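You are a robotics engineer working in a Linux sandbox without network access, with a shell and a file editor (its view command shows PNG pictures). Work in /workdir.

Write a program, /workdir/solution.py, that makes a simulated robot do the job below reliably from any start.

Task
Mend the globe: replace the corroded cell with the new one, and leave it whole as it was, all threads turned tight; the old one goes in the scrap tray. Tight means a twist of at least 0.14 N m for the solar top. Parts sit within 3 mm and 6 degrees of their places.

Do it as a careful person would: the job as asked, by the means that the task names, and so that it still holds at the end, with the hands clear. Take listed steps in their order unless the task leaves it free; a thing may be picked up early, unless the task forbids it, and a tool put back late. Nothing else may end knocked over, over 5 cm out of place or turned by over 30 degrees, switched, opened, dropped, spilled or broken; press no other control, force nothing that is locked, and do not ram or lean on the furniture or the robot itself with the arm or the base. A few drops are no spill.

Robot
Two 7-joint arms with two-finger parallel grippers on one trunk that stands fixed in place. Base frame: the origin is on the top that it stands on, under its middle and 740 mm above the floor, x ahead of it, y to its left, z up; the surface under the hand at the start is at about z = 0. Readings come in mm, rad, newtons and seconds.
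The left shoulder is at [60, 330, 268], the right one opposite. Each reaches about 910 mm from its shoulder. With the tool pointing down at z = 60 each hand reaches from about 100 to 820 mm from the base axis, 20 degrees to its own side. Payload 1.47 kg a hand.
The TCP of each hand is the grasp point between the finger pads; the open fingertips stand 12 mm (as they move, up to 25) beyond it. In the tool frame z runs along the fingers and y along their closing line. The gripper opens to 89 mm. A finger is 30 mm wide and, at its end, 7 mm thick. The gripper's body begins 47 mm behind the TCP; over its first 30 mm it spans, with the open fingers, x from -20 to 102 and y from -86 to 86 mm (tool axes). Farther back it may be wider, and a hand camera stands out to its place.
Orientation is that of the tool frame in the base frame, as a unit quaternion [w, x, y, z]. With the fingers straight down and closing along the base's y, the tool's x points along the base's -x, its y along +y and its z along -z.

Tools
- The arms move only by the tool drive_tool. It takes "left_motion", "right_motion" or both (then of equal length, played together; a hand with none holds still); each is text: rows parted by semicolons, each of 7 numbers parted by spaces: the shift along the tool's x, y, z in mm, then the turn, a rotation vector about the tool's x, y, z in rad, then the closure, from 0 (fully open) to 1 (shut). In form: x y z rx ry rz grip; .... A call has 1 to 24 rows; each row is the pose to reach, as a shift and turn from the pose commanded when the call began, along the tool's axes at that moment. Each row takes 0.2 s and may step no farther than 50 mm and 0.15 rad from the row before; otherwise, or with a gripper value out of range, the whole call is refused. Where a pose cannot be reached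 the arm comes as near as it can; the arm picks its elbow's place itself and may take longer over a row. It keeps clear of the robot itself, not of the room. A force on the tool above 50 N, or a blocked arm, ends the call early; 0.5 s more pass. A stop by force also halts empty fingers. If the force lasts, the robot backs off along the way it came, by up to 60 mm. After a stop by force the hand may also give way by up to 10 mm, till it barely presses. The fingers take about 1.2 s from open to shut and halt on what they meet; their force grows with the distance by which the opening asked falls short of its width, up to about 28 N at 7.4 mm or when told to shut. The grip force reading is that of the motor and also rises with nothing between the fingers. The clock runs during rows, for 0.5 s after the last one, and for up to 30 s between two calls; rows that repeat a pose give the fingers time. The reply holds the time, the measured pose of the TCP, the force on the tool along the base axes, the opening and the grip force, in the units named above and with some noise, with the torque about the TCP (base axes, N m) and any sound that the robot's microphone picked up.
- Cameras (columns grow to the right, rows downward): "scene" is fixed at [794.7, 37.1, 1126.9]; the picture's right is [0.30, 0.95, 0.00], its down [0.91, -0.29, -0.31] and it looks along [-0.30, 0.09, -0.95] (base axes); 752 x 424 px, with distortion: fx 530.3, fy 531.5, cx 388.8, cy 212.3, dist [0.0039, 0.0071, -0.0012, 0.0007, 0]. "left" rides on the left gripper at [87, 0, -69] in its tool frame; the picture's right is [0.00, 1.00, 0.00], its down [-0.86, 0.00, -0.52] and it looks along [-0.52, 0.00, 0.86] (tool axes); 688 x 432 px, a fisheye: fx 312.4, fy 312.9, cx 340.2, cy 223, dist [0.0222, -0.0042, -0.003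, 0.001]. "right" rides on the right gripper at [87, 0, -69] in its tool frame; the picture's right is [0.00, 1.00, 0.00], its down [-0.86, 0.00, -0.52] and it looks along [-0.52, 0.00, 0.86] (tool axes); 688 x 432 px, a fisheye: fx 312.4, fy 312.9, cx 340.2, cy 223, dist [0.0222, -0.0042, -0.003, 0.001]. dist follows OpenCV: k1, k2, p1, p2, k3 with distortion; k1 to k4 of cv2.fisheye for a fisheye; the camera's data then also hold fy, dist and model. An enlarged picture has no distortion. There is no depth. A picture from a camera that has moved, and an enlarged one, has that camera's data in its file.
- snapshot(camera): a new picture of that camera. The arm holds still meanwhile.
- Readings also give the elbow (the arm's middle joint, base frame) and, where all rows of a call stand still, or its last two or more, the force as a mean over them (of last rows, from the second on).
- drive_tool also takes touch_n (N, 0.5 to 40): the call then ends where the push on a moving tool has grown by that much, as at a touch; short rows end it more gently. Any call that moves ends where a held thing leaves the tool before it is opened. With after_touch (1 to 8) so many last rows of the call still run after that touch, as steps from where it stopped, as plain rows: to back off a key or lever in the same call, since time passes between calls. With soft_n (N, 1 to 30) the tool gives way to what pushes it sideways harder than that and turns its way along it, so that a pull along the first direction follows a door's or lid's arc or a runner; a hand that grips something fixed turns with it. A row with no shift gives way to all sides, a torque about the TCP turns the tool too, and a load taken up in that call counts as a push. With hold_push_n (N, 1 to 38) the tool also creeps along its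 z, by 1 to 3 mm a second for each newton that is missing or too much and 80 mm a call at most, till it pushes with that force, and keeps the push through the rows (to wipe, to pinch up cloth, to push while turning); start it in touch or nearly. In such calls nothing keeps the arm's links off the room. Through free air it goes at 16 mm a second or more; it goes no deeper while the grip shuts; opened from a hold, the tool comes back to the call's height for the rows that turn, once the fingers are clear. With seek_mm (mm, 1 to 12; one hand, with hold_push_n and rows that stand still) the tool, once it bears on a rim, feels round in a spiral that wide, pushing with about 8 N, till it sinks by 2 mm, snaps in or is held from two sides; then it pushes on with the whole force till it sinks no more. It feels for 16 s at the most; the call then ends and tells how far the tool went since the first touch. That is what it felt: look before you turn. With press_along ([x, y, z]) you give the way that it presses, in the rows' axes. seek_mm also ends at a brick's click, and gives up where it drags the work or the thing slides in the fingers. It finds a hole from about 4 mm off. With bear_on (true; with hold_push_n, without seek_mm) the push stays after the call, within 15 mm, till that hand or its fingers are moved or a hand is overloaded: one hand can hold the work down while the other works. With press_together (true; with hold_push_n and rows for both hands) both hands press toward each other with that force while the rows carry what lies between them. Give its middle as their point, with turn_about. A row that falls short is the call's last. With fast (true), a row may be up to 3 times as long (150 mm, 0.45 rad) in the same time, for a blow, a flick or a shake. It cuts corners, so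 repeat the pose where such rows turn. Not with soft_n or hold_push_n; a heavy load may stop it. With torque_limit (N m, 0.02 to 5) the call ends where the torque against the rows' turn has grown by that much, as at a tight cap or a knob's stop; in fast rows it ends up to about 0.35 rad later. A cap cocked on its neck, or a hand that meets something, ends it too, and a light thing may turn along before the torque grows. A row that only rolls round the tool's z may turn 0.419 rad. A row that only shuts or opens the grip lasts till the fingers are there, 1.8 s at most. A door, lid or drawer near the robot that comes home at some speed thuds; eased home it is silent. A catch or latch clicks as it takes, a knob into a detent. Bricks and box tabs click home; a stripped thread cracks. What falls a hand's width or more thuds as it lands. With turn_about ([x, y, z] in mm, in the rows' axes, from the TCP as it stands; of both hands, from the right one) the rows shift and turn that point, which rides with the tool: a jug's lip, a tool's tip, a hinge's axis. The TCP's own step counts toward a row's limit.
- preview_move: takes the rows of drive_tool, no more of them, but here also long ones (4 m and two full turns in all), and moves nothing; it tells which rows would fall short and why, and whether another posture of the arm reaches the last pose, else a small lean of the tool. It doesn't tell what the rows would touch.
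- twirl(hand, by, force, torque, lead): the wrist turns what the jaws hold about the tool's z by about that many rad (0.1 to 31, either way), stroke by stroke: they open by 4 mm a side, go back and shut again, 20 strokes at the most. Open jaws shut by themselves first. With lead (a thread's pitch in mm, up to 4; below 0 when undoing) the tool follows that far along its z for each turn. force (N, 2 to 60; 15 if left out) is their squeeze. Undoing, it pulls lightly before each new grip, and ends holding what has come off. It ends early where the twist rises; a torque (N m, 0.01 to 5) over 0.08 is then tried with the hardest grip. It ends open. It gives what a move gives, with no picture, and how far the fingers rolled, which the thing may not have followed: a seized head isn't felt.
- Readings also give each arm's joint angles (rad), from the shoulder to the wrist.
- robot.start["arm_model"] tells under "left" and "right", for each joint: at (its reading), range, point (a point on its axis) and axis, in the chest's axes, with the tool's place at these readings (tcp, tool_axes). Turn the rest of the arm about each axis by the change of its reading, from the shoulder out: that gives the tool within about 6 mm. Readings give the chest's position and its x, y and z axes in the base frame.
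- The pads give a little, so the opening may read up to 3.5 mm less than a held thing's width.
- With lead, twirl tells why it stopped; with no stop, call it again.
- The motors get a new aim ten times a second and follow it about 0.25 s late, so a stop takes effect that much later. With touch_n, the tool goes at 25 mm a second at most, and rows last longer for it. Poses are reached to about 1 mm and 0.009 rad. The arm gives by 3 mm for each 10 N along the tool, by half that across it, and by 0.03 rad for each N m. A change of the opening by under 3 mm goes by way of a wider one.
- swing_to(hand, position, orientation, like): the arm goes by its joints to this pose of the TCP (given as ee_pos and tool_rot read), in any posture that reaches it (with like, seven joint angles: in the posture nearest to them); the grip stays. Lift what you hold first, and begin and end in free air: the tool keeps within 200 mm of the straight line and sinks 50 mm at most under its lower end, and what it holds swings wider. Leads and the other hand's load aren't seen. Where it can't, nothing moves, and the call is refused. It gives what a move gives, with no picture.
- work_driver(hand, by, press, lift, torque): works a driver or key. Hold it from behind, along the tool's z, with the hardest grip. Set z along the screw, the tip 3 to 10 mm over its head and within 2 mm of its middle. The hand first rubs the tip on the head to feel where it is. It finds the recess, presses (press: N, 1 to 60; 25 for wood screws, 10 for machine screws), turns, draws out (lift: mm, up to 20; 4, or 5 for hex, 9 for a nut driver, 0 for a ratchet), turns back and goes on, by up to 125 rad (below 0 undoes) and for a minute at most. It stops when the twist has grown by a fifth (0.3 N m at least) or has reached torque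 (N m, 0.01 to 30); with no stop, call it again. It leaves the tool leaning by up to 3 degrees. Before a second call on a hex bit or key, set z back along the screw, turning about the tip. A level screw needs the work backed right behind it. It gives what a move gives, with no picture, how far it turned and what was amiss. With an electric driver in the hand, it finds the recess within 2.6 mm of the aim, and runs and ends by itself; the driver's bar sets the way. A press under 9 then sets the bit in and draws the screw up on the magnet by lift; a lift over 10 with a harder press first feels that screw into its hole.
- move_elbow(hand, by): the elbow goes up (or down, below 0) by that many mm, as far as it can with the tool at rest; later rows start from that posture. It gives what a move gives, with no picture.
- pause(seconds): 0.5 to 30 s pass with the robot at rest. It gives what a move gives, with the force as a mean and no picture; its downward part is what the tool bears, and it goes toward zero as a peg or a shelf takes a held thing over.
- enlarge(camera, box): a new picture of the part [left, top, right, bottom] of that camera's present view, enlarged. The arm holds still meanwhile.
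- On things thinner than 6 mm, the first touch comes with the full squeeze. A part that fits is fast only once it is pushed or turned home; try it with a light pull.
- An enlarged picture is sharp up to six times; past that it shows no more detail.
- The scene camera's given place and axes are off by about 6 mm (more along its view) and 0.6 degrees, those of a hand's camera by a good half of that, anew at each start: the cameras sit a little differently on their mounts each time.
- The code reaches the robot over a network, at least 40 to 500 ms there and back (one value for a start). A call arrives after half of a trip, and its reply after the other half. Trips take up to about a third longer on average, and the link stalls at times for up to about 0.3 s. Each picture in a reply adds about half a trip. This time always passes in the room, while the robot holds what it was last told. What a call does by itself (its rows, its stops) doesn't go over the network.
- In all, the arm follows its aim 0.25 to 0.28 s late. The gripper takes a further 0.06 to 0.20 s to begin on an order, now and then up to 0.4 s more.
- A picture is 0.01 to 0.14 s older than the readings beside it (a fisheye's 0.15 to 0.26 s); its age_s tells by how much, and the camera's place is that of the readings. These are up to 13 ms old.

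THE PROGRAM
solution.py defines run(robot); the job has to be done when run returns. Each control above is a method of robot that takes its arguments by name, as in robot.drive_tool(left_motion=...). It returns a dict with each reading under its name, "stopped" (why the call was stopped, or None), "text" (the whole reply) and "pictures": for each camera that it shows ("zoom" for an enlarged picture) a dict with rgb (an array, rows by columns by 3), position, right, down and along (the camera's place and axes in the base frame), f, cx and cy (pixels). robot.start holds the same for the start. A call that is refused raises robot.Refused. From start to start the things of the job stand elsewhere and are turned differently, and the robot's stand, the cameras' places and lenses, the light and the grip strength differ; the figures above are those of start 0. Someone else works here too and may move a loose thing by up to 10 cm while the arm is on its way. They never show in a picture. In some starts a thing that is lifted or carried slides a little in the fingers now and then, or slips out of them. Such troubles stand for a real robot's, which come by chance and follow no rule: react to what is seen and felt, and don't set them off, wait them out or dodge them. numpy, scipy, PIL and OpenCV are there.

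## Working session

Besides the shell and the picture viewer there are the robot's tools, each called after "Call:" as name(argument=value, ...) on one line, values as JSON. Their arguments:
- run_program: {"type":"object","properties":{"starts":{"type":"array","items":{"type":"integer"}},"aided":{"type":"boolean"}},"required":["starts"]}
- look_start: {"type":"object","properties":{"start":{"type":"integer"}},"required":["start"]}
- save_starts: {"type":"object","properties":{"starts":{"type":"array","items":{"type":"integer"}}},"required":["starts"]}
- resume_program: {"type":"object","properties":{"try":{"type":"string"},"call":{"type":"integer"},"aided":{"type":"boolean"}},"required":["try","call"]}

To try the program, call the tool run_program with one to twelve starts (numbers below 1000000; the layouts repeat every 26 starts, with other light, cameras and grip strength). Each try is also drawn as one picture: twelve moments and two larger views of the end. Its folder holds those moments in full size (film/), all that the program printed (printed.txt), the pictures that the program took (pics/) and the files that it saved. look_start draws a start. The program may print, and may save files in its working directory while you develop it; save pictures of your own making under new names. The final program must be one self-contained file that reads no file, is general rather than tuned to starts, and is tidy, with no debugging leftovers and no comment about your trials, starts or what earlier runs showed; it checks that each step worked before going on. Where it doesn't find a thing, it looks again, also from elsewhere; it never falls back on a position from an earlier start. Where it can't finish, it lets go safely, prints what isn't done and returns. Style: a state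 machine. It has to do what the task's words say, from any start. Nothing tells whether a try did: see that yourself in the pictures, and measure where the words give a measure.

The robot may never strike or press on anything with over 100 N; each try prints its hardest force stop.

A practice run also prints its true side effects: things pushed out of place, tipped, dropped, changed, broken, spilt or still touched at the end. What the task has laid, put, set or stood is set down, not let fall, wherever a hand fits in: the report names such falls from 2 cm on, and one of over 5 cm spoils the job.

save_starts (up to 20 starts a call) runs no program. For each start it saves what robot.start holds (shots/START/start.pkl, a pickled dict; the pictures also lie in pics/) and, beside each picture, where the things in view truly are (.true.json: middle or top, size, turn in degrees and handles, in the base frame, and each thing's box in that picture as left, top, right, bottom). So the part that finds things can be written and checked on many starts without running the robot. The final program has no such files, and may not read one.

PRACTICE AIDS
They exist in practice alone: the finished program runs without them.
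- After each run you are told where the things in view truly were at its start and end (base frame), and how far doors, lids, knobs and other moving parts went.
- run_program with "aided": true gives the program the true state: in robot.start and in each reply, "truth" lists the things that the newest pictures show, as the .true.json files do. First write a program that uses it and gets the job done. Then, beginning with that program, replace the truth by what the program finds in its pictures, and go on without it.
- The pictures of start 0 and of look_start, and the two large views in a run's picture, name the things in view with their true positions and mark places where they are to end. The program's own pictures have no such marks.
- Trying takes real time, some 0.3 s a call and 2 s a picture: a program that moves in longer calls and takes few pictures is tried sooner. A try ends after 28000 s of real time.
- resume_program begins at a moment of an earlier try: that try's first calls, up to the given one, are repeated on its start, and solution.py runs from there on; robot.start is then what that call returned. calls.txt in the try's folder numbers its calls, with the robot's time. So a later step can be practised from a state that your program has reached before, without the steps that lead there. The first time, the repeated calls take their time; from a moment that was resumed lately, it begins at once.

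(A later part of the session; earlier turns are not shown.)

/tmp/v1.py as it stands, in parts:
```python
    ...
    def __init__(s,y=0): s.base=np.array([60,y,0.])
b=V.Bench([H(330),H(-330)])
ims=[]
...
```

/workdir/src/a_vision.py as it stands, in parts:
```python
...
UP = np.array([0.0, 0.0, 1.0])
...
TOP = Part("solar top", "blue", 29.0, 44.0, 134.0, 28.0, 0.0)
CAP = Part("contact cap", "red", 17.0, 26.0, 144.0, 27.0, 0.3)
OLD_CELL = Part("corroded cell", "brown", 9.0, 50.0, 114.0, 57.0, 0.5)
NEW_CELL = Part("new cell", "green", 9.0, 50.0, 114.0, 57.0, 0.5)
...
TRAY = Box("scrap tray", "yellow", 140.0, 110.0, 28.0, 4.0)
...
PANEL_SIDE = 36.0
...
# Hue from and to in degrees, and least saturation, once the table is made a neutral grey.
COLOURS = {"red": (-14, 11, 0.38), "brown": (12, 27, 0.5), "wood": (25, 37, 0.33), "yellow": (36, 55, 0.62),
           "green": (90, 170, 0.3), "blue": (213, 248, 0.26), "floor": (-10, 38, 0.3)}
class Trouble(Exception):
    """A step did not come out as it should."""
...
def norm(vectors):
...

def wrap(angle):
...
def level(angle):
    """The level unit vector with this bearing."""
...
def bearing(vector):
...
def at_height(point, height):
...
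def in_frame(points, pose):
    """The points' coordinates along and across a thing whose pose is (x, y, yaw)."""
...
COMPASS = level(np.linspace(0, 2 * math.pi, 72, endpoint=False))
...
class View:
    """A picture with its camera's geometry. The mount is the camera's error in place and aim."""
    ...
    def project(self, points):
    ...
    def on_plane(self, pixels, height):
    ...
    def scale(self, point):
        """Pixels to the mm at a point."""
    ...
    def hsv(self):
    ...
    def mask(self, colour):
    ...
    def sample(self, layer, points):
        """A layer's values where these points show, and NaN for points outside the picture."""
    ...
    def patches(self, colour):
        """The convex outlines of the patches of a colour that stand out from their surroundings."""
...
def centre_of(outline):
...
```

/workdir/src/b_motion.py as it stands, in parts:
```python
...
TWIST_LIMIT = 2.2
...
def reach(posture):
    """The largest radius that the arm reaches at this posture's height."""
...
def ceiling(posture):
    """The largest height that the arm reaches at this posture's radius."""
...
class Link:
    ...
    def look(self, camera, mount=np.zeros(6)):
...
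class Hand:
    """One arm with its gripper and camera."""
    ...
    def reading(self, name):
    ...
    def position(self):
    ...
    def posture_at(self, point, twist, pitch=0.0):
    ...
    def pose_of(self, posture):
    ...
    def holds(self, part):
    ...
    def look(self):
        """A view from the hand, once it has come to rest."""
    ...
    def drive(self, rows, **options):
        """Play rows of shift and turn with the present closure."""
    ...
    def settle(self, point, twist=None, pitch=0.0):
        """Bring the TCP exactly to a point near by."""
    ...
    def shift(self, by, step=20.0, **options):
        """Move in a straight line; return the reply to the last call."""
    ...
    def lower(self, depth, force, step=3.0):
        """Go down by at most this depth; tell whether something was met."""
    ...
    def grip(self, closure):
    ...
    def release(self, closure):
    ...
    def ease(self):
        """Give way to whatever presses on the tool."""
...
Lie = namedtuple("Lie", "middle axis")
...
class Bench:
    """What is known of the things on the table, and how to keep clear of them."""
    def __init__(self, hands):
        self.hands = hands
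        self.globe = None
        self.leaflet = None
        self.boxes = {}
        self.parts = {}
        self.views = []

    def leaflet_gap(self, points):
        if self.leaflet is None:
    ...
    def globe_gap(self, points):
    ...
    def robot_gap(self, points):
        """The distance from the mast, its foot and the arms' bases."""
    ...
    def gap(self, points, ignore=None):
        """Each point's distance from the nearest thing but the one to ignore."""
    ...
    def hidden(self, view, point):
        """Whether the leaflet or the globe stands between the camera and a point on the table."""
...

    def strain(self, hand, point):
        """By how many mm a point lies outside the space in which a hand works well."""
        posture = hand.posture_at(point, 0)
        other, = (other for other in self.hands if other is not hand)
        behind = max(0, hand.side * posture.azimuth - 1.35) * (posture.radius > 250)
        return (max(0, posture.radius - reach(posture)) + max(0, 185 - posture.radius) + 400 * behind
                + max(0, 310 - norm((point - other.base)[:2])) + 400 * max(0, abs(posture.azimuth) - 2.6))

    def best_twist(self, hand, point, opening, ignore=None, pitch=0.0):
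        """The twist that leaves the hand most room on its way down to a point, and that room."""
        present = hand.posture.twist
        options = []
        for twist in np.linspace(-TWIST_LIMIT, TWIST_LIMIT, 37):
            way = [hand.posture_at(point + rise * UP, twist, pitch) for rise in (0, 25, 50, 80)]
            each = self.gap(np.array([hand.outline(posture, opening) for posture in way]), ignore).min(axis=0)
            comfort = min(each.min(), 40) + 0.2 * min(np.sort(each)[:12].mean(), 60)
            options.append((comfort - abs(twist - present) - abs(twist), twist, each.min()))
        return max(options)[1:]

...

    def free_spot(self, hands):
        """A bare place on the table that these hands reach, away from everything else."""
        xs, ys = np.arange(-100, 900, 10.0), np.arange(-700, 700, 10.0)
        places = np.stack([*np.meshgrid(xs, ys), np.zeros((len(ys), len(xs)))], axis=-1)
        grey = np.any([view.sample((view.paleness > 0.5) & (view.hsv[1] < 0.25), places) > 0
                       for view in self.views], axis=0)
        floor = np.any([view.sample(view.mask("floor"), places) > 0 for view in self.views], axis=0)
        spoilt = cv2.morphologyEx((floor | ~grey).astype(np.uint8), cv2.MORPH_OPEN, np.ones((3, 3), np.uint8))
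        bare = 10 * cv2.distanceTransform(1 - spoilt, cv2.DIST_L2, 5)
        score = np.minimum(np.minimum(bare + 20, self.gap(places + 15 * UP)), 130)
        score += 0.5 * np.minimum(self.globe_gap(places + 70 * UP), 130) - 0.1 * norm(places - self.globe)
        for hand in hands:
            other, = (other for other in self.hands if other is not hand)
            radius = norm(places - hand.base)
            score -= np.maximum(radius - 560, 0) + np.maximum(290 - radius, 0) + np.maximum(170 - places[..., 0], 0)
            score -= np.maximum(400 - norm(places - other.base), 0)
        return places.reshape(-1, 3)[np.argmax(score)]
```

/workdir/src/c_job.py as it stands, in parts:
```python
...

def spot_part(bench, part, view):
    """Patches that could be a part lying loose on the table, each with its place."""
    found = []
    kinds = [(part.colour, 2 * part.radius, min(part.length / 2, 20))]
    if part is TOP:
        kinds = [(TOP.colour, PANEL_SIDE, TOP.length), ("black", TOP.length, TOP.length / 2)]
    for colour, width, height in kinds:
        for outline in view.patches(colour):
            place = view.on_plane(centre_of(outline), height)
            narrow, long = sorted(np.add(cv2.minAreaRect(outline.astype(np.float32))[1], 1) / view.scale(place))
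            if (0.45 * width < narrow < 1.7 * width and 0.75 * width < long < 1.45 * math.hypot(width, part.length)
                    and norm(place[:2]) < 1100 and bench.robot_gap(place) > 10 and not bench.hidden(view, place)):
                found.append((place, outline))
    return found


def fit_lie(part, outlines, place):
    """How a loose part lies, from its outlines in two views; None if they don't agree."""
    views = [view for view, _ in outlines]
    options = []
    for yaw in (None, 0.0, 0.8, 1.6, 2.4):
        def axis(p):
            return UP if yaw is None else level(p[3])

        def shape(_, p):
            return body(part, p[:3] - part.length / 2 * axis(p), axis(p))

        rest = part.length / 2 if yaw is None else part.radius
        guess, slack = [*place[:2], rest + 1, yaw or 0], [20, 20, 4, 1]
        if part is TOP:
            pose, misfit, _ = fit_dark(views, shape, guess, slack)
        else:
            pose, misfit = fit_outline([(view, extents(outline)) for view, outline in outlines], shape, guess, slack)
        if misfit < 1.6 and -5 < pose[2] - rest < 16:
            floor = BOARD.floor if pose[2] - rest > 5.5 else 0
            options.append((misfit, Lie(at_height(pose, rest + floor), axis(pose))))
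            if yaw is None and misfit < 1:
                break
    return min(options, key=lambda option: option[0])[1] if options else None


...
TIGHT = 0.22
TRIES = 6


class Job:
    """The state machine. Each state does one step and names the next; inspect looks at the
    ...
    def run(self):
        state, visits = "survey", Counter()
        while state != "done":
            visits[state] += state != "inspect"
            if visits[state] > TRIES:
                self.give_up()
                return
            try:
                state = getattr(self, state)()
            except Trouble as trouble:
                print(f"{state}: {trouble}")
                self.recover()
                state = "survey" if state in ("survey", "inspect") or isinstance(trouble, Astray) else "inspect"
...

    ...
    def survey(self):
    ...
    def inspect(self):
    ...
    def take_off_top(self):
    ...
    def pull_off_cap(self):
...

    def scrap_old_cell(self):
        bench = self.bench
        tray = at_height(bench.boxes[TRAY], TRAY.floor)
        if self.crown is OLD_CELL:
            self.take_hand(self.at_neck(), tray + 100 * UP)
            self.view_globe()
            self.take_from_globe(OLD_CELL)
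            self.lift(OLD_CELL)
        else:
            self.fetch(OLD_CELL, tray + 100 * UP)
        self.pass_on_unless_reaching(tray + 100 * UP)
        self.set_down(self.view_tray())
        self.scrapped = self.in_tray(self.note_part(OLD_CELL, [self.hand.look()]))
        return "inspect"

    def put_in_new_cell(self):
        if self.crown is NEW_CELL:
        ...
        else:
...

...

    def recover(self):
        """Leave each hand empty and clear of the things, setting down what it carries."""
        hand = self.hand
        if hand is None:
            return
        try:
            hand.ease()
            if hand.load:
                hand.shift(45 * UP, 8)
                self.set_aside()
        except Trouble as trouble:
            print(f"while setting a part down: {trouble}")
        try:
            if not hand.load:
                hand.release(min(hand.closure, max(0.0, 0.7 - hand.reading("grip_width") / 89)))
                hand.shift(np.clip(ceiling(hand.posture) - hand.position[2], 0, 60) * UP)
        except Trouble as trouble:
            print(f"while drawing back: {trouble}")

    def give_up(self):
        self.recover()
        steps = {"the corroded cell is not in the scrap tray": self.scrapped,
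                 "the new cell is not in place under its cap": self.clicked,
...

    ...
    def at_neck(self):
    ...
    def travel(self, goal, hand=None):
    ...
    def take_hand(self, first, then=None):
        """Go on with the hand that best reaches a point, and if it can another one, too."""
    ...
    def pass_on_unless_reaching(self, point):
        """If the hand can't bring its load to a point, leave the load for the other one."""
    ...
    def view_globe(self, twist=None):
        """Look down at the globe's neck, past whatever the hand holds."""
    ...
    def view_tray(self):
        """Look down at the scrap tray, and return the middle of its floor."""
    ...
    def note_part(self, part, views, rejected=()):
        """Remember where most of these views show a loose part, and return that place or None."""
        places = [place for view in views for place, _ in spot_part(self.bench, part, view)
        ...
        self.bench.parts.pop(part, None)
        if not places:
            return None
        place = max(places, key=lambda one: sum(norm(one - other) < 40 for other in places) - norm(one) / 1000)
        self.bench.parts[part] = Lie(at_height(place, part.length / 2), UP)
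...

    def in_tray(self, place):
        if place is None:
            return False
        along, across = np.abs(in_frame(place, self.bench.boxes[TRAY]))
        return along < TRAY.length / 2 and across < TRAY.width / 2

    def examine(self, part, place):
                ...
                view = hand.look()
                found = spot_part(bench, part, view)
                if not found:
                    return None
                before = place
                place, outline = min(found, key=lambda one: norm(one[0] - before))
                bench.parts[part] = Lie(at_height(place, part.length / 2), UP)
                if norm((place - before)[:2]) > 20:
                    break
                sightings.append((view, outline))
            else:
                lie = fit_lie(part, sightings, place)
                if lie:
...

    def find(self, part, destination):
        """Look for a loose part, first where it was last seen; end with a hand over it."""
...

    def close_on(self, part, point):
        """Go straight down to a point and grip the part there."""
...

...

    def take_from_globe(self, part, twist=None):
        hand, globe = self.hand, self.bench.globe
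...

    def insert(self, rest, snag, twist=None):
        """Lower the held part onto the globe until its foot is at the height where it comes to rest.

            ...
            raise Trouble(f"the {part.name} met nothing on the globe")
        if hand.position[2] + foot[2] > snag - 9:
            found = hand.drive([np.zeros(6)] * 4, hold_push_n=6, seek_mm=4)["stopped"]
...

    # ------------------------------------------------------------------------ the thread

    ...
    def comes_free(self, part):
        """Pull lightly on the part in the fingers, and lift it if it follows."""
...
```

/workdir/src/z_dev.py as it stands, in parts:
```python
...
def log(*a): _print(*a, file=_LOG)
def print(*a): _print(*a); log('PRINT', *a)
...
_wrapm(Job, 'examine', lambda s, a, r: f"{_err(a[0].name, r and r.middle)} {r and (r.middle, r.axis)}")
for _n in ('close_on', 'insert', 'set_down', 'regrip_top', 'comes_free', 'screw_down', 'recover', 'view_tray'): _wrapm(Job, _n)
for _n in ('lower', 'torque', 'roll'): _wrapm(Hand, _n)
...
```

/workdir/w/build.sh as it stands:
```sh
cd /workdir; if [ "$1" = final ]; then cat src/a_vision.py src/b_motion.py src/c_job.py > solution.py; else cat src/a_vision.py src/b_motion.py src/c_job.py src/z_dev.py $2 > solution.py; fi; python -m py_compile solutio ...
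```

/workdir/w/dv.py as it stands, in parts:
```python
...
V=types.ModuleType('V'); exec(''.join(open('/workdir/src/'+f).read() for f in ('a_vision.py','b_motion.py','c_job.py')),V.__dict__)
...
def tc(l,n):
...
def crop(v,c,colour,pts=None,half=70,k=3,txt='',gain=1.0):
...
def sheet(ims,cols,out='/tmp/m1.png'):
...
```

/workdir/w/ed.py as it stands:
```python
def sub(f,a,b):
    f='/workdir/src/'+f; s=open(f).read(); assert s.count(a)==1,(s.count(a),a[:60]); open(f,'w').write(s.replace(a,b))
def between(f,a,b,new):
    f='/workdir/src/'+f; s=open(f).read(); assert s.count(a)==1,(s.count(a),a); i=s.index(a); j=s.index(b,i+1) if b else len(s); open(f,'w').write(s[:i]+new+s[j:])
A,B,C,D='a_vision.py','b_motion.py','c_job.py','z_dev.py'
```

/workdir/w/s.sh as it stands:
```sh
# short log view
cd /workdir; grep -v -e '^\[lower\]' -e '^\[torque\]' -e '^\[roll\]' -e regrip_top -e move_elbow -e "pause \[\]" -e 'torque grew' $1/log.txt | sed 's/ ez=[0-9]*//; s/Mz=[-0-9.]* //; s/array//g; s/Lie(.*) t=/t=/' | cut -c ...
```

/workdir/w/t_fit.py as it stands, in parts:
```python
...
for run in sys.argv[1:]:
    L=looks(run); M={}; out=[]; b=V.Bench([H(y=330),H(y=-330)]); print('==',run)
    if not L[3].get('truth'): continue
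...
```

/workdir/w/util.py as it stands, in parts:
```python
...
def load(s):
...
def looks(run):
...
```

```bash
cd /workdir && cat > /tmp/e1.py <<'EOF'
import sys; sys.path.insert(0,'w')
from ed import *
sub(A,'"brown": (12, 27, 0.5)','"brown": (9, 33, 0.3)')
# --- working space
between(B,'    def strain(','    def best_twist(','''    def strain(self, hand, point):
        """By how many mm a point lies outside the space in which a hand works well."""
        posture = hand.posture_at(point, 0)
        other, = (other for other in self.hands if other is not hand)
        inward = hand.side * posture.azimuth
        behind = max(0, inward - (1.35 if posture.radius > 250 else 2.1), -inward - 1.5)
        return (max(0, posture.radius - reach(posture)) + max(0, 185 - posture.radius) + 400 * behind
                + max(0, 310 - norm((point - other.base)[:2])))

    def within_reach(self, place):
        return min(self.strain(hand, at_height(place, 60)) for hand in self.hands) < 50

''')
between(C,'def spot_part(','def fit_lie(','''def spot_part(bench, part, view):
    """Patches that could be a part lying loose on the table, each with its place."""
    table = (view.paleness > 0.4) & (view.hsv[1] < 0.25) | view.mask("yellow") | view.mask("wood") & (view.hsv[2] > 1)
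    kinds = [(part.colour, 2 * part.radius, min(part.length / 2, 20))]
    if part is TOP:
        kinds = [(TOP.colour, PANEL_SIDE, TOP.length), ("black", TOP.length, TOP.length / 2)]
    found = []
    for colour, width, height in kinds:
        for outline in view.patches(colour):
            place = view.on_plane(centre_of(outline), height)
            narrow, long = sorted(np.add(cv2.minAreaRect(outline.astype(np.float32))[1], 1) / view.scale(place))
            if (0.45 * width < narrow < 1.7 * width and 0.75 * width < long < 1.45 * math.hypot(width, part.length)
                    and bench.within_reach(place) and bench.robot_gap(place) > 10 and not bench.hidden(view, place)
                    and (view.sample(table, at_height(place, 0) + (part.radius + 30) * COMPASS) > 0).mean() > 0.4):
                found.append((place, outline))
    return found


''')
sub(C,'''def fit_lie(part, outlines, place):
    """How a loose part lies, from its outlines in two views; None if they don't agree."""''','''def fit_lie(part, outlines, place, tolerance):
    """How a loose part lies, from its outlines in two views; None if they differ by over so many pixels."""''')
sub(C,'if misfit < 1.6 and','if misfit < tolerance and')
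sub(C,'lie = fit_lie(part, sightings, place)','lie = fit_lie(part, sightings, place, 1.8 if hand.calibrated else 4.5)')
sub(C,'''                found = spot_part(bench, part, view)
                if not found:
                    return None
                before = place
''','''                before = place
                found = [one for one in spot_part(bench, part, view) if norm(one[0] - before) < 160]
                if not found:
                    return None
''')
# --- insertion and recovery
between(C,'        if hand.position[2] + foot[2] > snag - 9:','    # ------------------------------------------------------------------------ the thread','''        if hand.position[2] + foot[2] > (rest + snag) / 2:
            hand.drive([np.zeros(6)] * 4, hold_push_n=6, seek_mm=4)
            hand.ease()
            hand.lower(max(hand.position[2] - point[2], 0) + 5, 3, step=2)
        if hand.position[2] + foot[2] > rest + 10:
            raise Trouble(f"the {part.name} does not go into its place")

''')
sub(C,'''            if hand.load:
                hand.shift(45 * UP, 8)
                self.set_aside()
''','''            part, hand.load = hand.load, None
            if part and self.comes_free(part):
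                self.set_aside()
''')
between(C,'    def scrap_old_cell(','    def put_in_new_cell(','''    def scrap_old_cell(self):
        over_tray = at_height(self.bench.boxes[TRAY], 100)
        if self.crown is OLD_CELL:
            self.take_hand(self.at_neck(), over_tray)
            self.view_globe()
            self.take_from_globe(OLD_CELL)
            self.lift(OLD_CELL)
            self.pass_on_unless_reaching(over_tray)
        else:
            self.fetch(OLD_CELL, over_tray)
        self.set_down(self.view_tray())
        self.scrapped = any(self.in_tray(place) for place, _ in spot_part(self.bench, OLD_CELL, self.hand.look()))
        return "inspect"

''')
sub(C,'''        if place is None:
            return False
        along, across = np.abs(in_frame(place, self.bench.boxes[TRAY]))''','''        along, across = np.abs(in_frame(place, self.bench.boxes[TRAY]))''')
sub(C,'''"""Remember where most of these views show a loose part, and return that place or None."""''','''"""Remember where most of these views show a loose part, or that none does."""''')
between(C,'''        if not places:
            return None
        place = max(''','    def in_tray(','''        if places:
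            place = max(places, key=lambda one: sum(norm(one - other) < 40 for other in places) - norm(one) / 1000)
            self.bench.parts[part] = Lie(at_height(place, part.length / 2), UP)

''')
# --- handling
between(C,'    def close_on(','    def take_from_globe(','''    def close_on(self, part, point, pitch=0.0):
        """Go straight down to a point and grip the part there."""
        hand = self.hand
        hand.release(part.closure)
        hand.settle(at_height(point, hand.position[2]), pitch=pitch)
        if hand.lower(hand.position[2] - point[2] - 1, 6, step=5):
            raise Trouble(f"the hand met something on its way down to the {part.name}")
        hand.settle(point, pitch=pitch)
        hand.grip(1)
        if not hand.holds(part):
            raise Trouble(f"the fingers missed the {part.name}")

    def lift(self, part):
        self.hand.load = part
        self.crown = None if self.crown is part else self.crown
        self.bench.parts.pop(part, None)
        self.hand.shift(55 * UP, 8)

    def let_go(self, part):
        self.hand.ease()
        self.hand.release(part.closure)
        self.hand.shift(60 * UP, 15)

    def fetch(self, part, destination):
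        """Pick up a loose part by its upper end, with a hand that can bring it to the destination."""
        lie = self.find(part, destination)
        self.close_on(part, lie.middle + (part.hold - part.length / 2) * UP)
        self.lift(part)
        self.pass_on_unless_reaching(destination)

    def tip_over(self, part, lie):
        """Give a part a quarter turn, and set it down in the open; if it is hemmed in, only move it there."""
        hand, bench = self.hand, self.bench
        high, wide = (part.length / 2, part.radius) if lie.axis[2] else (part.radius, part.length / 2)
        rise, ahead = max(0, 29 - high), max(0, 26 - wide)
        azimuth = bearing(lie.middle - hand.base)
        options = []
        for heading in azimuth + np.linspace(-2, 2, 9) if lie.axis[2] else bearing(lie.axis) + np.array([0, math.pi]):
            for pitch in (TIP_PITCH, 0.0):
                point = lie.middle + rise * UP + (ahead if pitch else 0) * level(heading)
                grasp = hand.posture_at(point, wrap(heading - bearing(point - hand.base)), pitch)
                way = [grasp._replace(height=point[2] + up) for up in (0, 40, 80)]
                room = min(bench.room(hand, way, 89 * (1 - part.closure), part), reach(grasp) - grasp.radius)
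                if abs(grasp.twist) < TWIST_LIMIT:
                    options.append((min(room, 12) + 5 * bool(pitch) - abs(grasp.twist), grasp))
        grasp = max(options)[1]
        self.travel(grasp._replace(height=grasp.height + 60))
        self.close_on(part, hand.pose_of(grasp)[0], grasp.pitch)
        self.lift(part)
        if grasp.pitch:
            self.set_aside(wide + ahead, TIP_PITCH + math.pi / 2)
        else:
            self.set_aside(high + rise)

    def set_down(self, place, hang=None, pitch=0.0):
        """Set the held part on a place, by touch. It hangs this far below the TCP, if not held as usual."""
        hand, part = self.hand, self.hand.load
        point = place + (hang or part.hold) * UP
        twist, _ = self.bench.best_twist(hand, point, 89 * (1 - part.closure), pitch=pitch)
        self.travel(hand.posture_at(point + 40 * UP, twist, pitch))
        if not hand.lower(75, 3):
            raise Trouble(f"there is nothing to set the {part.name} on")
        self.let_go(part)
        self.bench.parts[part] = Lie(place + part.length / 2 * UP, UP)

    def set_aside(self, hang=None, pitch=0.0):
        self.set_down(self.bench.free_spot([self.hand], pitch), hang, pitch)

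''')
sub(C,'TRIES = 6\n','TIP_PITCH = -0.47\nTRIES = 6\n')
sub(B,'''        for twist in np.linspace(-TWIST_LIMIT, TWIST_LIMIT, 37):
''','''        for twist in np.linspace(-1, 1, 37) * (0.7 if pitch else TWIST_LIMIT):
''')
between(B,'    def free_spot(',None,'''    def free_spot(self, hands, pitch=0.0):
        """A bare place on the table that these hands reach at this pitch, away from everything else."""
        xs, ys = np.arange(-100, 900, 10.0), np.arange(-700, 700, 10.0)
        places = np.stack([*np.meshgrid(xs, ys), np.zeros((len(ys), len(xs)))], axis=-1)
        grey = np.any([view.sample((view.paleness > 0.5) & (view.hsv[1] < 0.25), places) > 0
                       for view in self.views], axis=0)
        floor = np.any([view.sample(view.mask("floor"), places) > 0 for view in self.views], axis=0)
        spoilt = cv2.morphologyEx((floor | ~grey).astype(np.uint8), cv2.MORPH_OPEN, np.ones((3, 3), np.uint8))
        bare = 10 * cv2.distanceTransform(1 - spoilt, cv2.DIST_L2, 5)
        score = np.minimum(np.minimum(bare + 20, self.gap(places + 15 * UP)), 130)
        score += 0.5 * np.minimum(self.globe_gap(places + 70 * UP), 130) - 0.1 * norm(places - self.globe)
        for hand in hands:
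            other, = (other for other in self.hands if other is not hand)
            radius = norm(places - hand.base)
            score -= np.maximum(radius - 560, 0) + np.maximum(290 - radius, 0) + np.maximum(170 - places[..., 0], 0)
            score -= np.maximum(400 - norm(places - other.base), 0)
            if pitch:
                back = (hand.base - places) / np.maximum(radius, 1)[..., None] * math.sin(pitch) + math.cos(pitch) * UP
                lane = np.min([self.gap(places + 28 * UP + along * back) for along in (60, 120, 180, 250)], axis=0)
                score -= 3 * np.maximum(90 - lane, 0) + 3 * np.maximum(470 - radius, 0)
        return places.reshape(-1, 3)[np.argmax(score)]
''')
sub(D,"'view_tray'):","'view_tray', 'tip_over'):")
EOF
python /tmp/e1.py && python /tmp/v1.py && cat > w/x_tip.py <<'EOF'

def run(robot):
    job = Job(robot); _J.append(job)
    for t in robot.start.get('truth') or []: _T[t['name']] = t
    try:
        job.survey(); job.inspect(); job.take_off_top(); job.inspect(); job.pull_off_cap(); job.inspect()
        for part in (NEW_CELL, CAP, TOP):
            for i in range(5):
                try:
                    lie = job.find(part, None)
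                    log('TRUE', part.name, _T[part.name])
                    if i < 4: job.tip_over(part, lie)
                except Trouble as e:
                    print(part.name, i, e); job.recover(); break
    except Exception: log(_tb.format_exc()); raise
EOF
sh w/build.sh dev w/x_tip.py
```

```text
1449 solution.pyTraceback (most recent call last):
  File "/tmp/v1.py", line 12, in <module>
    ims.append(crop(v,v.project(c),'brown',pts,half=55,k=3,txt=str(len(V.spot_part(b,V.OLD_CELL,v)))))
                                                                       ~~~~~~~~~~~^^^^^^^^^^^^^^^^
  File "<string>", line 797, in spot_part
  File "<string>", line 681, in within_reach
  File "<string>", line 681, in <genexpr>
  File "<string>", line 673, in strain
AttributeError: 'H' object has no attribute 'posture_at'
cat: w/x_tip.py: No such file or directory
```

View /tmp/m1.png

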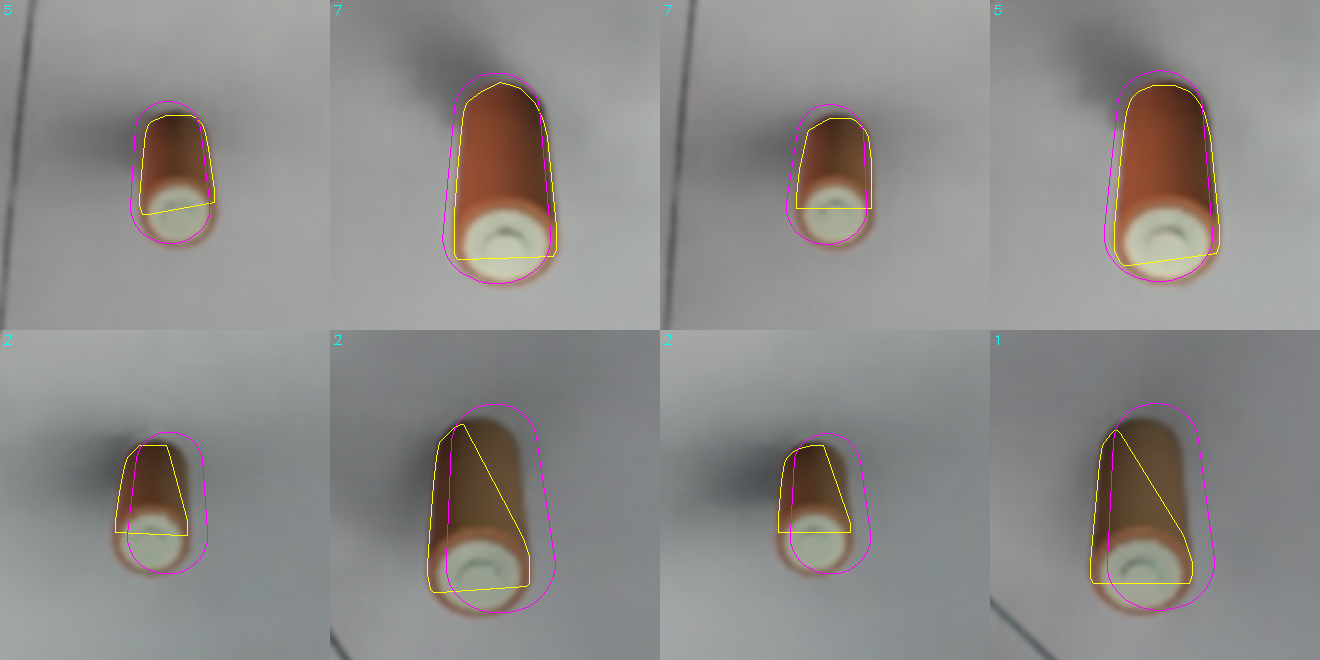

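```bash
cd /workdir && cat >> w/dv.py <<'EOF'
class _L:
    def __init__(s,d): s.readings=d
_d0=load(0)[0]
def bench(): return V.Bench([V.Hand(_L(_d0),n) for n in ('left','right')])
EOF
sed -i 's/V.Bench(\[H(330),H(-330)\])/bench()/; s/V.Bench(\[H(y=330),H(y=-330)\])/bench()/' /tmp/v1.py w/t_*.py
cat > /tmp/e1.py <<'EOF'
import sys; sys.path.insert(0,'w')
from ed import *
between(C,'    def recover(','        steps = {','''    def recover(self):
        """Leave the hand empty and clear of the things, setting down what it carries."""
        hand = self.hand
        for _ in range(3 if hand else 0):
            try:
                hand.ease()
                if hand.load and self.comes_free(hand.load):
                    self.set_aside()
                else:
                    hand.release(min(hand.closure, max(0.0, 0.7 - hand.reading("grip_width") / 89)))
                    hand.shift(np.clip(min(ceiling(hand.posture), 280) - hand.position[2], 0, 60) * UP)
                return
            except Trouble as trouble:
                print(f"while clearing the hand: {trouble}")

    def give_up(self):
        hand = self.hand
        with suppress(Trouble):
            if hand and hand.load:
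                hand.lower(hand.position[2], 3)
                self.let_go(hand.load)
''')
sub(C,'''            if visits[state] > TRIES:
''','''            if visits[state] > TRIES or self.hand and self.hand.load:
''')
sub(B,'''        self.views = []
''','''        self.views = []
        self.spots = []
''')
sub(B,'''        return places.reshape(-1, 3)[np.argmax(score)]
''','''        for spot in self.spots[-2:]:
            score -= np.maximum(50 - norm(places - spot), 0)
        self.spots.append(places.reshape(-1, 3)[np.argmax(score)])
        return self.spots[-1]
''')
EOF
python /tmp/e1.py && python /tmp/v1.py; cat > w/x_tip.py <<'EOF'

def run(robot):
    job = Job(robot); _J.append(job)
    for t in robot.start.get('truth') or []: _T[t['name']] = t
    try:
        job.survey(); job.inspect(); job.take_off_top(); job.inspect(); job.pull_off_cap(); job.inspect()
        for part in (NEW_CELL, CAP, TOP):
            for i in range(5):
                try:
                    lie = job.find(part, None)
                    log('TRUE', part.name, _T[part.name])
                    if i < 4: job.tip_over(part, lie)
                except Trouble as e:
                    print(part.name, i, e); job.recover(); break
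    except Exception: log(_tb.format_exc()); raise
EOF
sh w/build.sh dev w/x_tip.py
```

```text
[15.93, 0.75, 0.51]
[14.91, 0.78, 0.84]
[17.26, 0.73, 0.49]
[14.3, 0.79, 0.87]
[25.11, 0.64, 0.46]
[28.96, 0.59, 0.55]
[29.24, 0.64, 0.46]
[29.61, 0.58, 0.56]
1468 solution.py
```

View /tmp/m1.png

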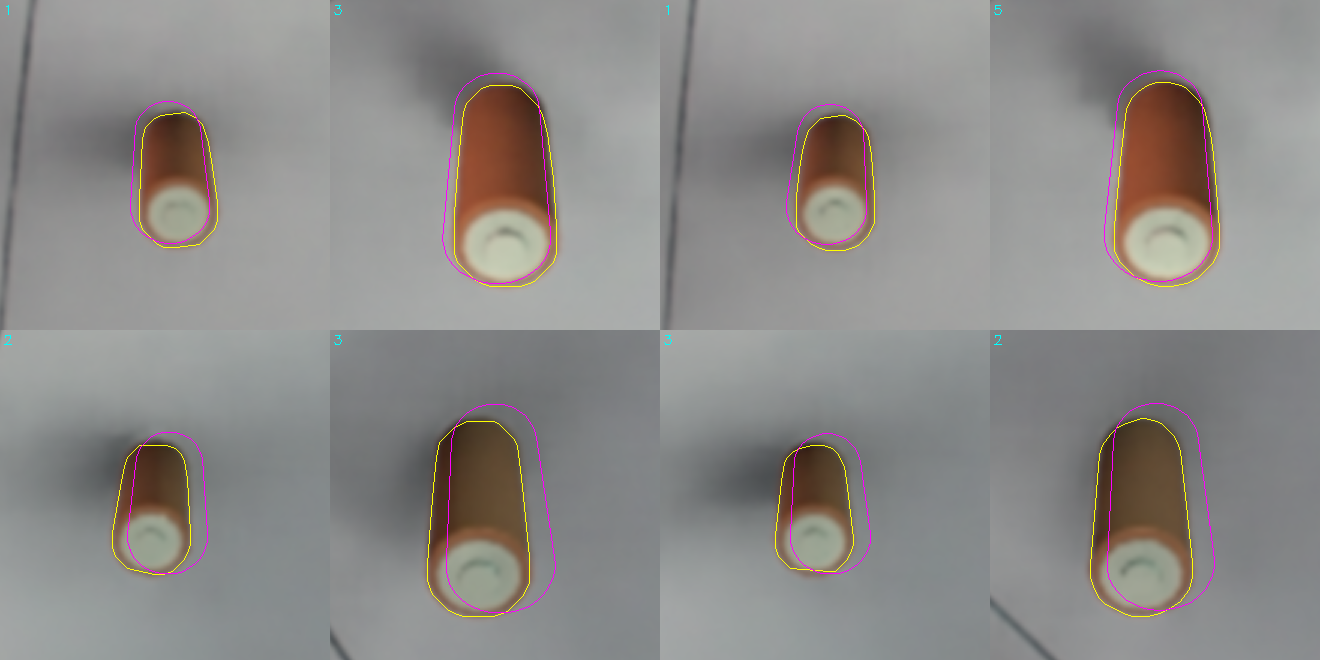

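Call:
run_program(starts=[10], aided=true)

```text
start 10: the program ran to its end; ended at 851 s after 401 calls; force stops 0; side effects: none; picture: runs/017_start10/film.png
truly, at the start (base frame, mm): globe lantern middle [336.0, 95.0, 72.0], turned 98.0 degrees; new cell middle [464.0, 37.0, 25.0], turned 0.0 degrees; solar top middle [336.0, 95.0, 156.0], turned 98.0 degrees; scrap tray top [246.0, -89.0, 4.0], turned 48.0 degrees; cell board middle [506.0, 239.0, 12.0], turned 32.0 degrees; globe lantern leaflet middle [462.0, 494.0, 133.0], turned 52.0 degrees
truly, at the end (base frame, mm): 
new cell 1 the new cell is nowhere to be seen
solar top 2 the right arm did not get where it was sent
```

```bash
cd /workdir && sh w/s.sh runs/017_start10 290 | tail -n +11 | sed "s/'name': '[a-z ]*', //; s/'size': \[[^]]*\], //; s/, 'box.*//"
```

```text
[inspect] -> pull_off_cap t=246.6 r p=[367.3  90.6 246.1] b=1.96 F=[ 0.7 -0.4  0. ] w=61.7 ERR globe lantern [1.11 0.23] g=[337.11  95.23] crown=contact cap
[examine] new cell [460.83  21.6   25.  ] -> t=265.7 r p=[460.8  38.1 113.1] b=-1.10 F=[ 0.3  0.5 -0.2] w=88.9 ERR new cell [-0.34  0.93  0.  ] (([463.66,  37.93,  25.  ]), ([0., 0., 1.]))
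TRUE new cell {'centre': [464.0, 37.0, 25.0], 'yaw': 0.0, 'tilt': 0, 'foot_top_z': [0.0, 50.0]}
[close_on] new cell [476.23  49.38  29.  ] -0.47 -> None t=290.2 r p=[477.1  49.7  29.3] b=-0.00 F=[ 0.9 -0.8  3.2] w=18.2 
[set_down] [500.  40.   0.] 26.0 1.1007963267948966 -> None t=309.5 r p=[500.1  40.7  85.9] b=0.11 F=[ 0.4 -0.7 -0.2] w=44.7 
[tip_over] new cell Lie(middle=([463.66,  37.93,  25.  ]), axis=([0., 0., 1.])) -> None t=309.5 r p=[500.1  40.7  85.9] b=0.11 F=[ 0.4 -0.7 -0.2] w=44.7 
[examine] new cell [500.  40.  25.] -> None t=379.4 r p=[507.7  42.5 111.3] b=-0.00 F=[ 0.2 -0.6  0.4] w=88.3  None
PRINT new cell 1 the new cell is nowhere to be seen
[recover] -> None t=476.8 r p=[157.7 -86.5 370. ] b=-1.20 F=[-0.7  0.5 -0.2] w=88.3 
[examine] contact cap [ 360. -250.   13.] -> t=490.9 r p=[ 360.4 -248.9   83.5] b=-0.00 F=[-0.4 -0.5 -0.8] w=88.3 ERR contact cap [-0.47  0.45  0.  ] (([ 359.53, -249.55,   13.  ]), ([0., 0., 1.]))
TRUE contact cap {'centre': [360.0, -250.0, 13.0], 'yaw': 59.0, 'tilt': 0, 'foot_top_z': [0.0, 26.0]}
[close_on] contact cap [ 368.23 -247.22   29.  ] -0.47 -> None t=506.3 r p=[ 368.2 -247.3   29. ] b=-0.00 F=[-0.3  1.7  1.7] w=33.6 
[set_down] [ 520. -230.    0.] 26.0 1.1007963267948966 -> None t=527.3 r p=[ 519.7 -228.6   86.8] b=0.46 F=[0.1 0.7 0.3] w=62.3 
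[tip_over] contact cap Lie(middle=([ 359.53, -249.55,   13.  ]), axis=([0., 0., 1.])) -> None t=527.3 r p=[ 519.7 -228.6   86.8] b=0.46 F=[0.1 0.7 0.3] w=62.3 
[examine] contact cap [ 520. -230.   13.] -> t=542.1 r p=[ 531.9 -219.7   82.8] b=-0.61 F=[ 0.1 -1.1 -1. ] w=88.4 ERR contact cap [0.26 1.   0.  ] (([ 533.26, -218.  ,   17.  ]), ([0.77, 0.64, 0.  ]))
TRUE contact cap {'centre': [533.0, -219.0, 17.0], 'yaw': 129.0, 'tilt': 90, 'foot_top_z': [-7.0, 41.0]}
[close_on] contact cap [ 543.26 -209.7    29.  ] -0.47 -> None t=562.1 r p=[ 543.4 -209.8   29.3] b=0.44 F=[ 0.  -0.2  0. ] w=33.6 
[set_down] [490.  30.   0.] 26.0 1.1007963267948966 -> None t=580.0 r p=[488.1  30.3 104.9] b=0.16 F=[ 0.1 -0.5  0. ] w=62.4 
[tip_over] contact cap Lie(middle=([ 533.26, -218.  ,   17.  ]), axis=([0.77, 0.64, 0.  ])) -> None t=580.0 r p=[488.1  30.3 104.9] b=0.16 F=[ 0.1 -0.5  0. ] w=62.4 
[examine] contact cap [490.  30.  13.] -> t=600.5 r p=[466.5  60.8  84.1] b=-0.85 F=[-0.7 -0.9  0.6] w=88.7 ERR contact cap [-0.42  0.57  0.  ] (([466.58,  61.57,  17.  ]), ([ 0.81, -0.59,  0.  ]))
TRUE contact cap {'centre': [467.0, 61.0, 17.0], 'yaw': -125.0, 'tilt': 89, 'foot_top_z': [-7.0, 40.0]}
[close_on] contact cap [477.1   53.93  29.  ] -0.47 -> None t=624.1 r p=[477.3  54.   29.1] b=-1.37 F=[0.2 1.2 0.8] w=33.7 
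[set_down] [540.  40.   0.] 26.0 1.1007963267948966 -> None t=645.8 r p=[540.2  40.9  89.4] b=-0.08 F=[ 0.   0.  -0.3] w=61.9 
[tip_over] contact cap Lie(middle=([466.58,  61.57,  17.  ]), axis=([ 0.81, -0.59,  0.  ])) -> None t=645.8 r p=[540.2  40.9  89.4] b=-0.08 F=[ 0.   0.  -0.3] w=61.9 
[examine] contact cap [540.  40.  13.] -> t=660.4 r p=[552.3  50.2  81.2] b=-0.00 F=[0.  0.1 0.1] w=89.0 ERR contact cap [-0.6   0.42  0.  ] (([552.4 ,  48.42,  13.  ]), ([0., 0., 1.]))
TRUE contact cap {'centre': [553.0, 48.0, 13.0], 'yaw': -17.0, 'tilt': 0, 'foot_top_z': [0.0, 26.0]}
[close_on] contact cap [560.87  45.38  29.  ] -0.47 -> None t=675.6 r p=[561.2  45.5  29.1] b=-0.98 F=[ 0.2  0.6 -0.7] w=33.5 
[set_down] [ 520. -230.    0.] 26.0 1.1007963267948966 -> None t=698.8 r p=[ 520.3 -228.9   86.4] b=0.47 F=[-0.4  0.1 -0.2] w=62.3 
[tip_over] contact cap Lie(middle=([552.4 ,  48.42,  13.  ]), axis=([0., 0., 1.])) -> None t=698.8 r p=[ 520.3 -228.9   86.4] b=0.47 F=[-0.4  0.1 -0.2] w=62.3 
[examine] contact cap [ 520. -230.   13.] -> t=714.5 r p=[ 527.5 -216.8   82. ] b=-0.61 F=[ 0.2 -0.8  0.3] w=88.9 ERR contact cap [0.09 1.37 0.  ] (([ 530.09, -217.63,   17.  ]), ([0.77, 0.63, 0.  ]))
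TRUE contact cap {'centre': [530.0, -219.0, 17.0], 'yaw': 129.0, 'tilt': 90, 'foot_top_z': [-3.0, 37.0]}
[examine] solar top [ 470. -120.   22.] -> t=727.9 r p=[ 475.  -120.1   83.4] b=-1.34 F=[-0.5  0.2  0.4] w=88.9 ERR solar top [0.64 0.61 0.  ] (([ 470.64, -119.39,   22.  ]), ([0., 0., 1.]))
TRUE solar top {'centre': [470.0, -120.0, 22.0], 'yaw': 96.0, 'tilt': 0, 'foot_top_z': [0.0, 44.0]}
[close_on] solar top [ 470.64 -119.39   29.  ] -0.47 -> None t=748.6 r p=[ 470.3 -119.    29.4] b=-0.01 F=[ 0.2 -0.2  0.1] w=58.3 
[set_down] [550. -60.   0.] 29.0 1.1007963267948966 -> None t=767.8 r p=[550.9 -58.6  89.1] b=-0.51 F=[ 0.4 -0.7 -0.5] w=88.8 
[tip_over] solar top Lie(middle=([ 470.64, -119.39,   22.  ]), axis=([0., 0., 1.])) -> None t=767.8 r p=[550.9 -58.6  89.1] b=-0.51 F=[ 0.4 -0.7 -0.5] w=88.8 
[examine] solar top [550. -60.  22.] -> t=788.5 r p=[562.4 -46.1  83.4] b=-0.12 F=[0.  0.  0.3] w=88.8 ERR solar top [ 0.74 -0.29  1.  ] (([565.74, -43.29,  29.  ]), ([ 1.  , -0.01,  0.  ]))
TRUE solar top {'centre': [565.0, -43.0, 28.0], 'yaw': 90.0, 'tilt': 90, 'foot_top_z': [-6.0, 63.0]}
[close_on] solar top [569.74 -43.35  29.  ] -0.47 -> None t=808.0 r p=[570.2 -43.5  29. ] b=-0.53 F=[-0.6  0.  -0.7] w=56.6 
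[set_down] [520. -30.   0.] 26.0 1.1007963267948966 -> None t=828.0 r p=[519.2 -29.   88.4] b=0.31 F=[ 0.4 -0.4  1.2] w=88.9 
[tip_over] solar top Lie(middle=([565.74, -43.29,  29.  ]), axis=([ 1.  , -0.01,  0.  ])) -> None t=828.0 r p=[519.2 -29.   88.4] b=0.31 F=[ 0.4 -0.4  1.2] w=88.9 
[examine] solar top [520. -30.  22.] -> t=842.4 r p=[520.7 -25.   82.4] b=0.24 F=[0.  0.4 0.2] w=88.9 ERR solar top [ 0.06 -0.05 -2.  ] (([523.06, -27.05,  22.  ]), ([0., 0., 1.]))
TRUE solar top {'centre': [523.0, -27.0, 24.0], 'yaw': 130.0, 'tilt': 178, 'foot_top_z': [1.0, 47.0]}
    > 845.5 drive_tool ['right hand out of reach, approached as far as the arm can: row 3 (row 3: joint 6, 7 at its end (1 is at the shoulder); short by 7.0 mm and 0.0 rad)']
PRINT solar top 2 the right arm did not get where it was sent
    > 851.0 drive_tool ['right hand out of reach, approached as far as the arm can: row 1 (row 1: joint 6, 7 at its end (1 is at the shoulder); short by 11.0 mm and 0.0 rad)']
[recover] -> None t=851.0 r p=[519.6 -28.1 193.2] b=0.25 F=[1.  0.1 0.2] w=88.9 
```

View /workdir/runs/017_start10/film.png

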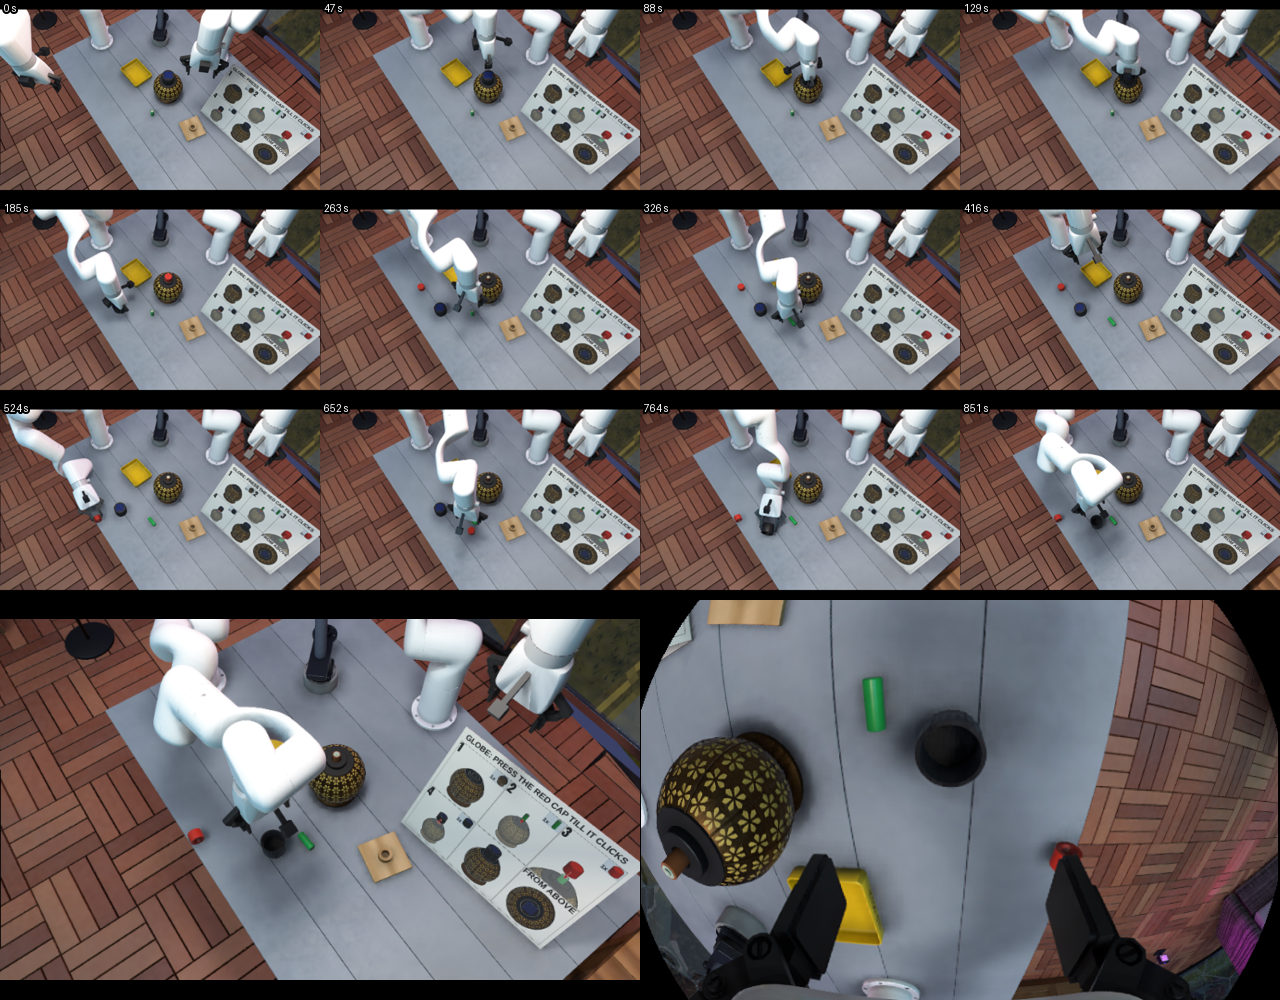

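```bash
cd /workdir && cat > /tmp/v1.py <<'EOF'
import sys; sys.path.insert(0,'w')
from dv import *
b=bench(); ims=[]
L=looks('runs/017_start10')
print([ (j['range']) for j in load(0)[0]['arm_model']['right']['joints']] if 'joints' in load(0)[0]['arm_model']['right'] else load(0)[0]['arm_model']['right']['range'])
l=[l for l in L if 'inspect' in l['who']][-1]; v=V.View(l['pic'],l['mount']); c=tc(l,'corroded cell')
ims.append(crop(v,v.project(c+[0,0,20]),'red',None,half=55,k=3,txt='red'))
ims.append(crop(v,v.project(c+[0,0,20]),'brown',None,half=55,k=3,txt='brown'))
E=[l for l in L if 'examine' in l['who']]
for l in E[2:4]:
    v=V.View(l['pic'],l['mount']); c=tc(l,'new cell'); print(l['T']['new cell'])
    ims.append(crop(v,v.project(c),'green',None,half=55,k=3,txt=str(l['time'])))
for l in E:
    for n,col,lo,hi,half in (('contact cap','red',530,720,55),('solar top','blue',780,850,110)):
        if lo<l['time']<hi and l['now']['right_ee_pos'][2]<100:
            v=V.View(l['pic'],l['mount']); ims.append(crop(v,v.project(tc(l,n)),col,None,half=half,k=165/half,txt=str(l['time'])) if half==55 else cv2.resize(crop(v,v.project(tc(l,n)),col,None,half=half,k=2),(330,330)))
sheet(ims,4)
print([l['now']['right_joint angles'] for l in E[-1:]])
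EOF
sed -i 's/k=165\/half/k=3/' /tmp/v1.py; python /tmp/v1.py; tail -12 runs/017_start10/calls.txt | cut -c1-200
```

```text
[[-3.05433, 3.05433], [-2.02458, 2.05949], [-3.05433, 3.05433], [-0.05236, 3.15905], [-3.05433, 3.05433], [-1.65806, 3.10669], [-3.05433, 3.05433]]
{'name': 'new cell', 'centre': [503.0, 42.0, 9.0], 'size': [18.0, 18.0, 50.0], 'yaw': -43.0, 'tilt': 90, 'foot_top_z': [-4.0, 22.0]}
{'name': 'new cell', 'centre': [503.0, 42.0, 9.0], 'size': [18.0, 18.0, 50.0], 'yaw': -43.0, 'tilt': 90, 'foot_top_z': [-4.0, 22.0]}
[[0.297, 1.147, 0.822, 0.913, 2.384, -1.332, -3.033]]
390 834.1 s drive_tool
391 835.6 s pause
392 836.2 s snapshot
393 839.3 s drive_tool
394 840.9 s drive_tool
395 842.4 s pause
396 842.9 s snapshot
397 845.5 s drive_tool
398 847.1 s drive_tool
399 848.4 s drive_tool
400 849.8 s drive_tool
401 851.0 s drive_tool
```

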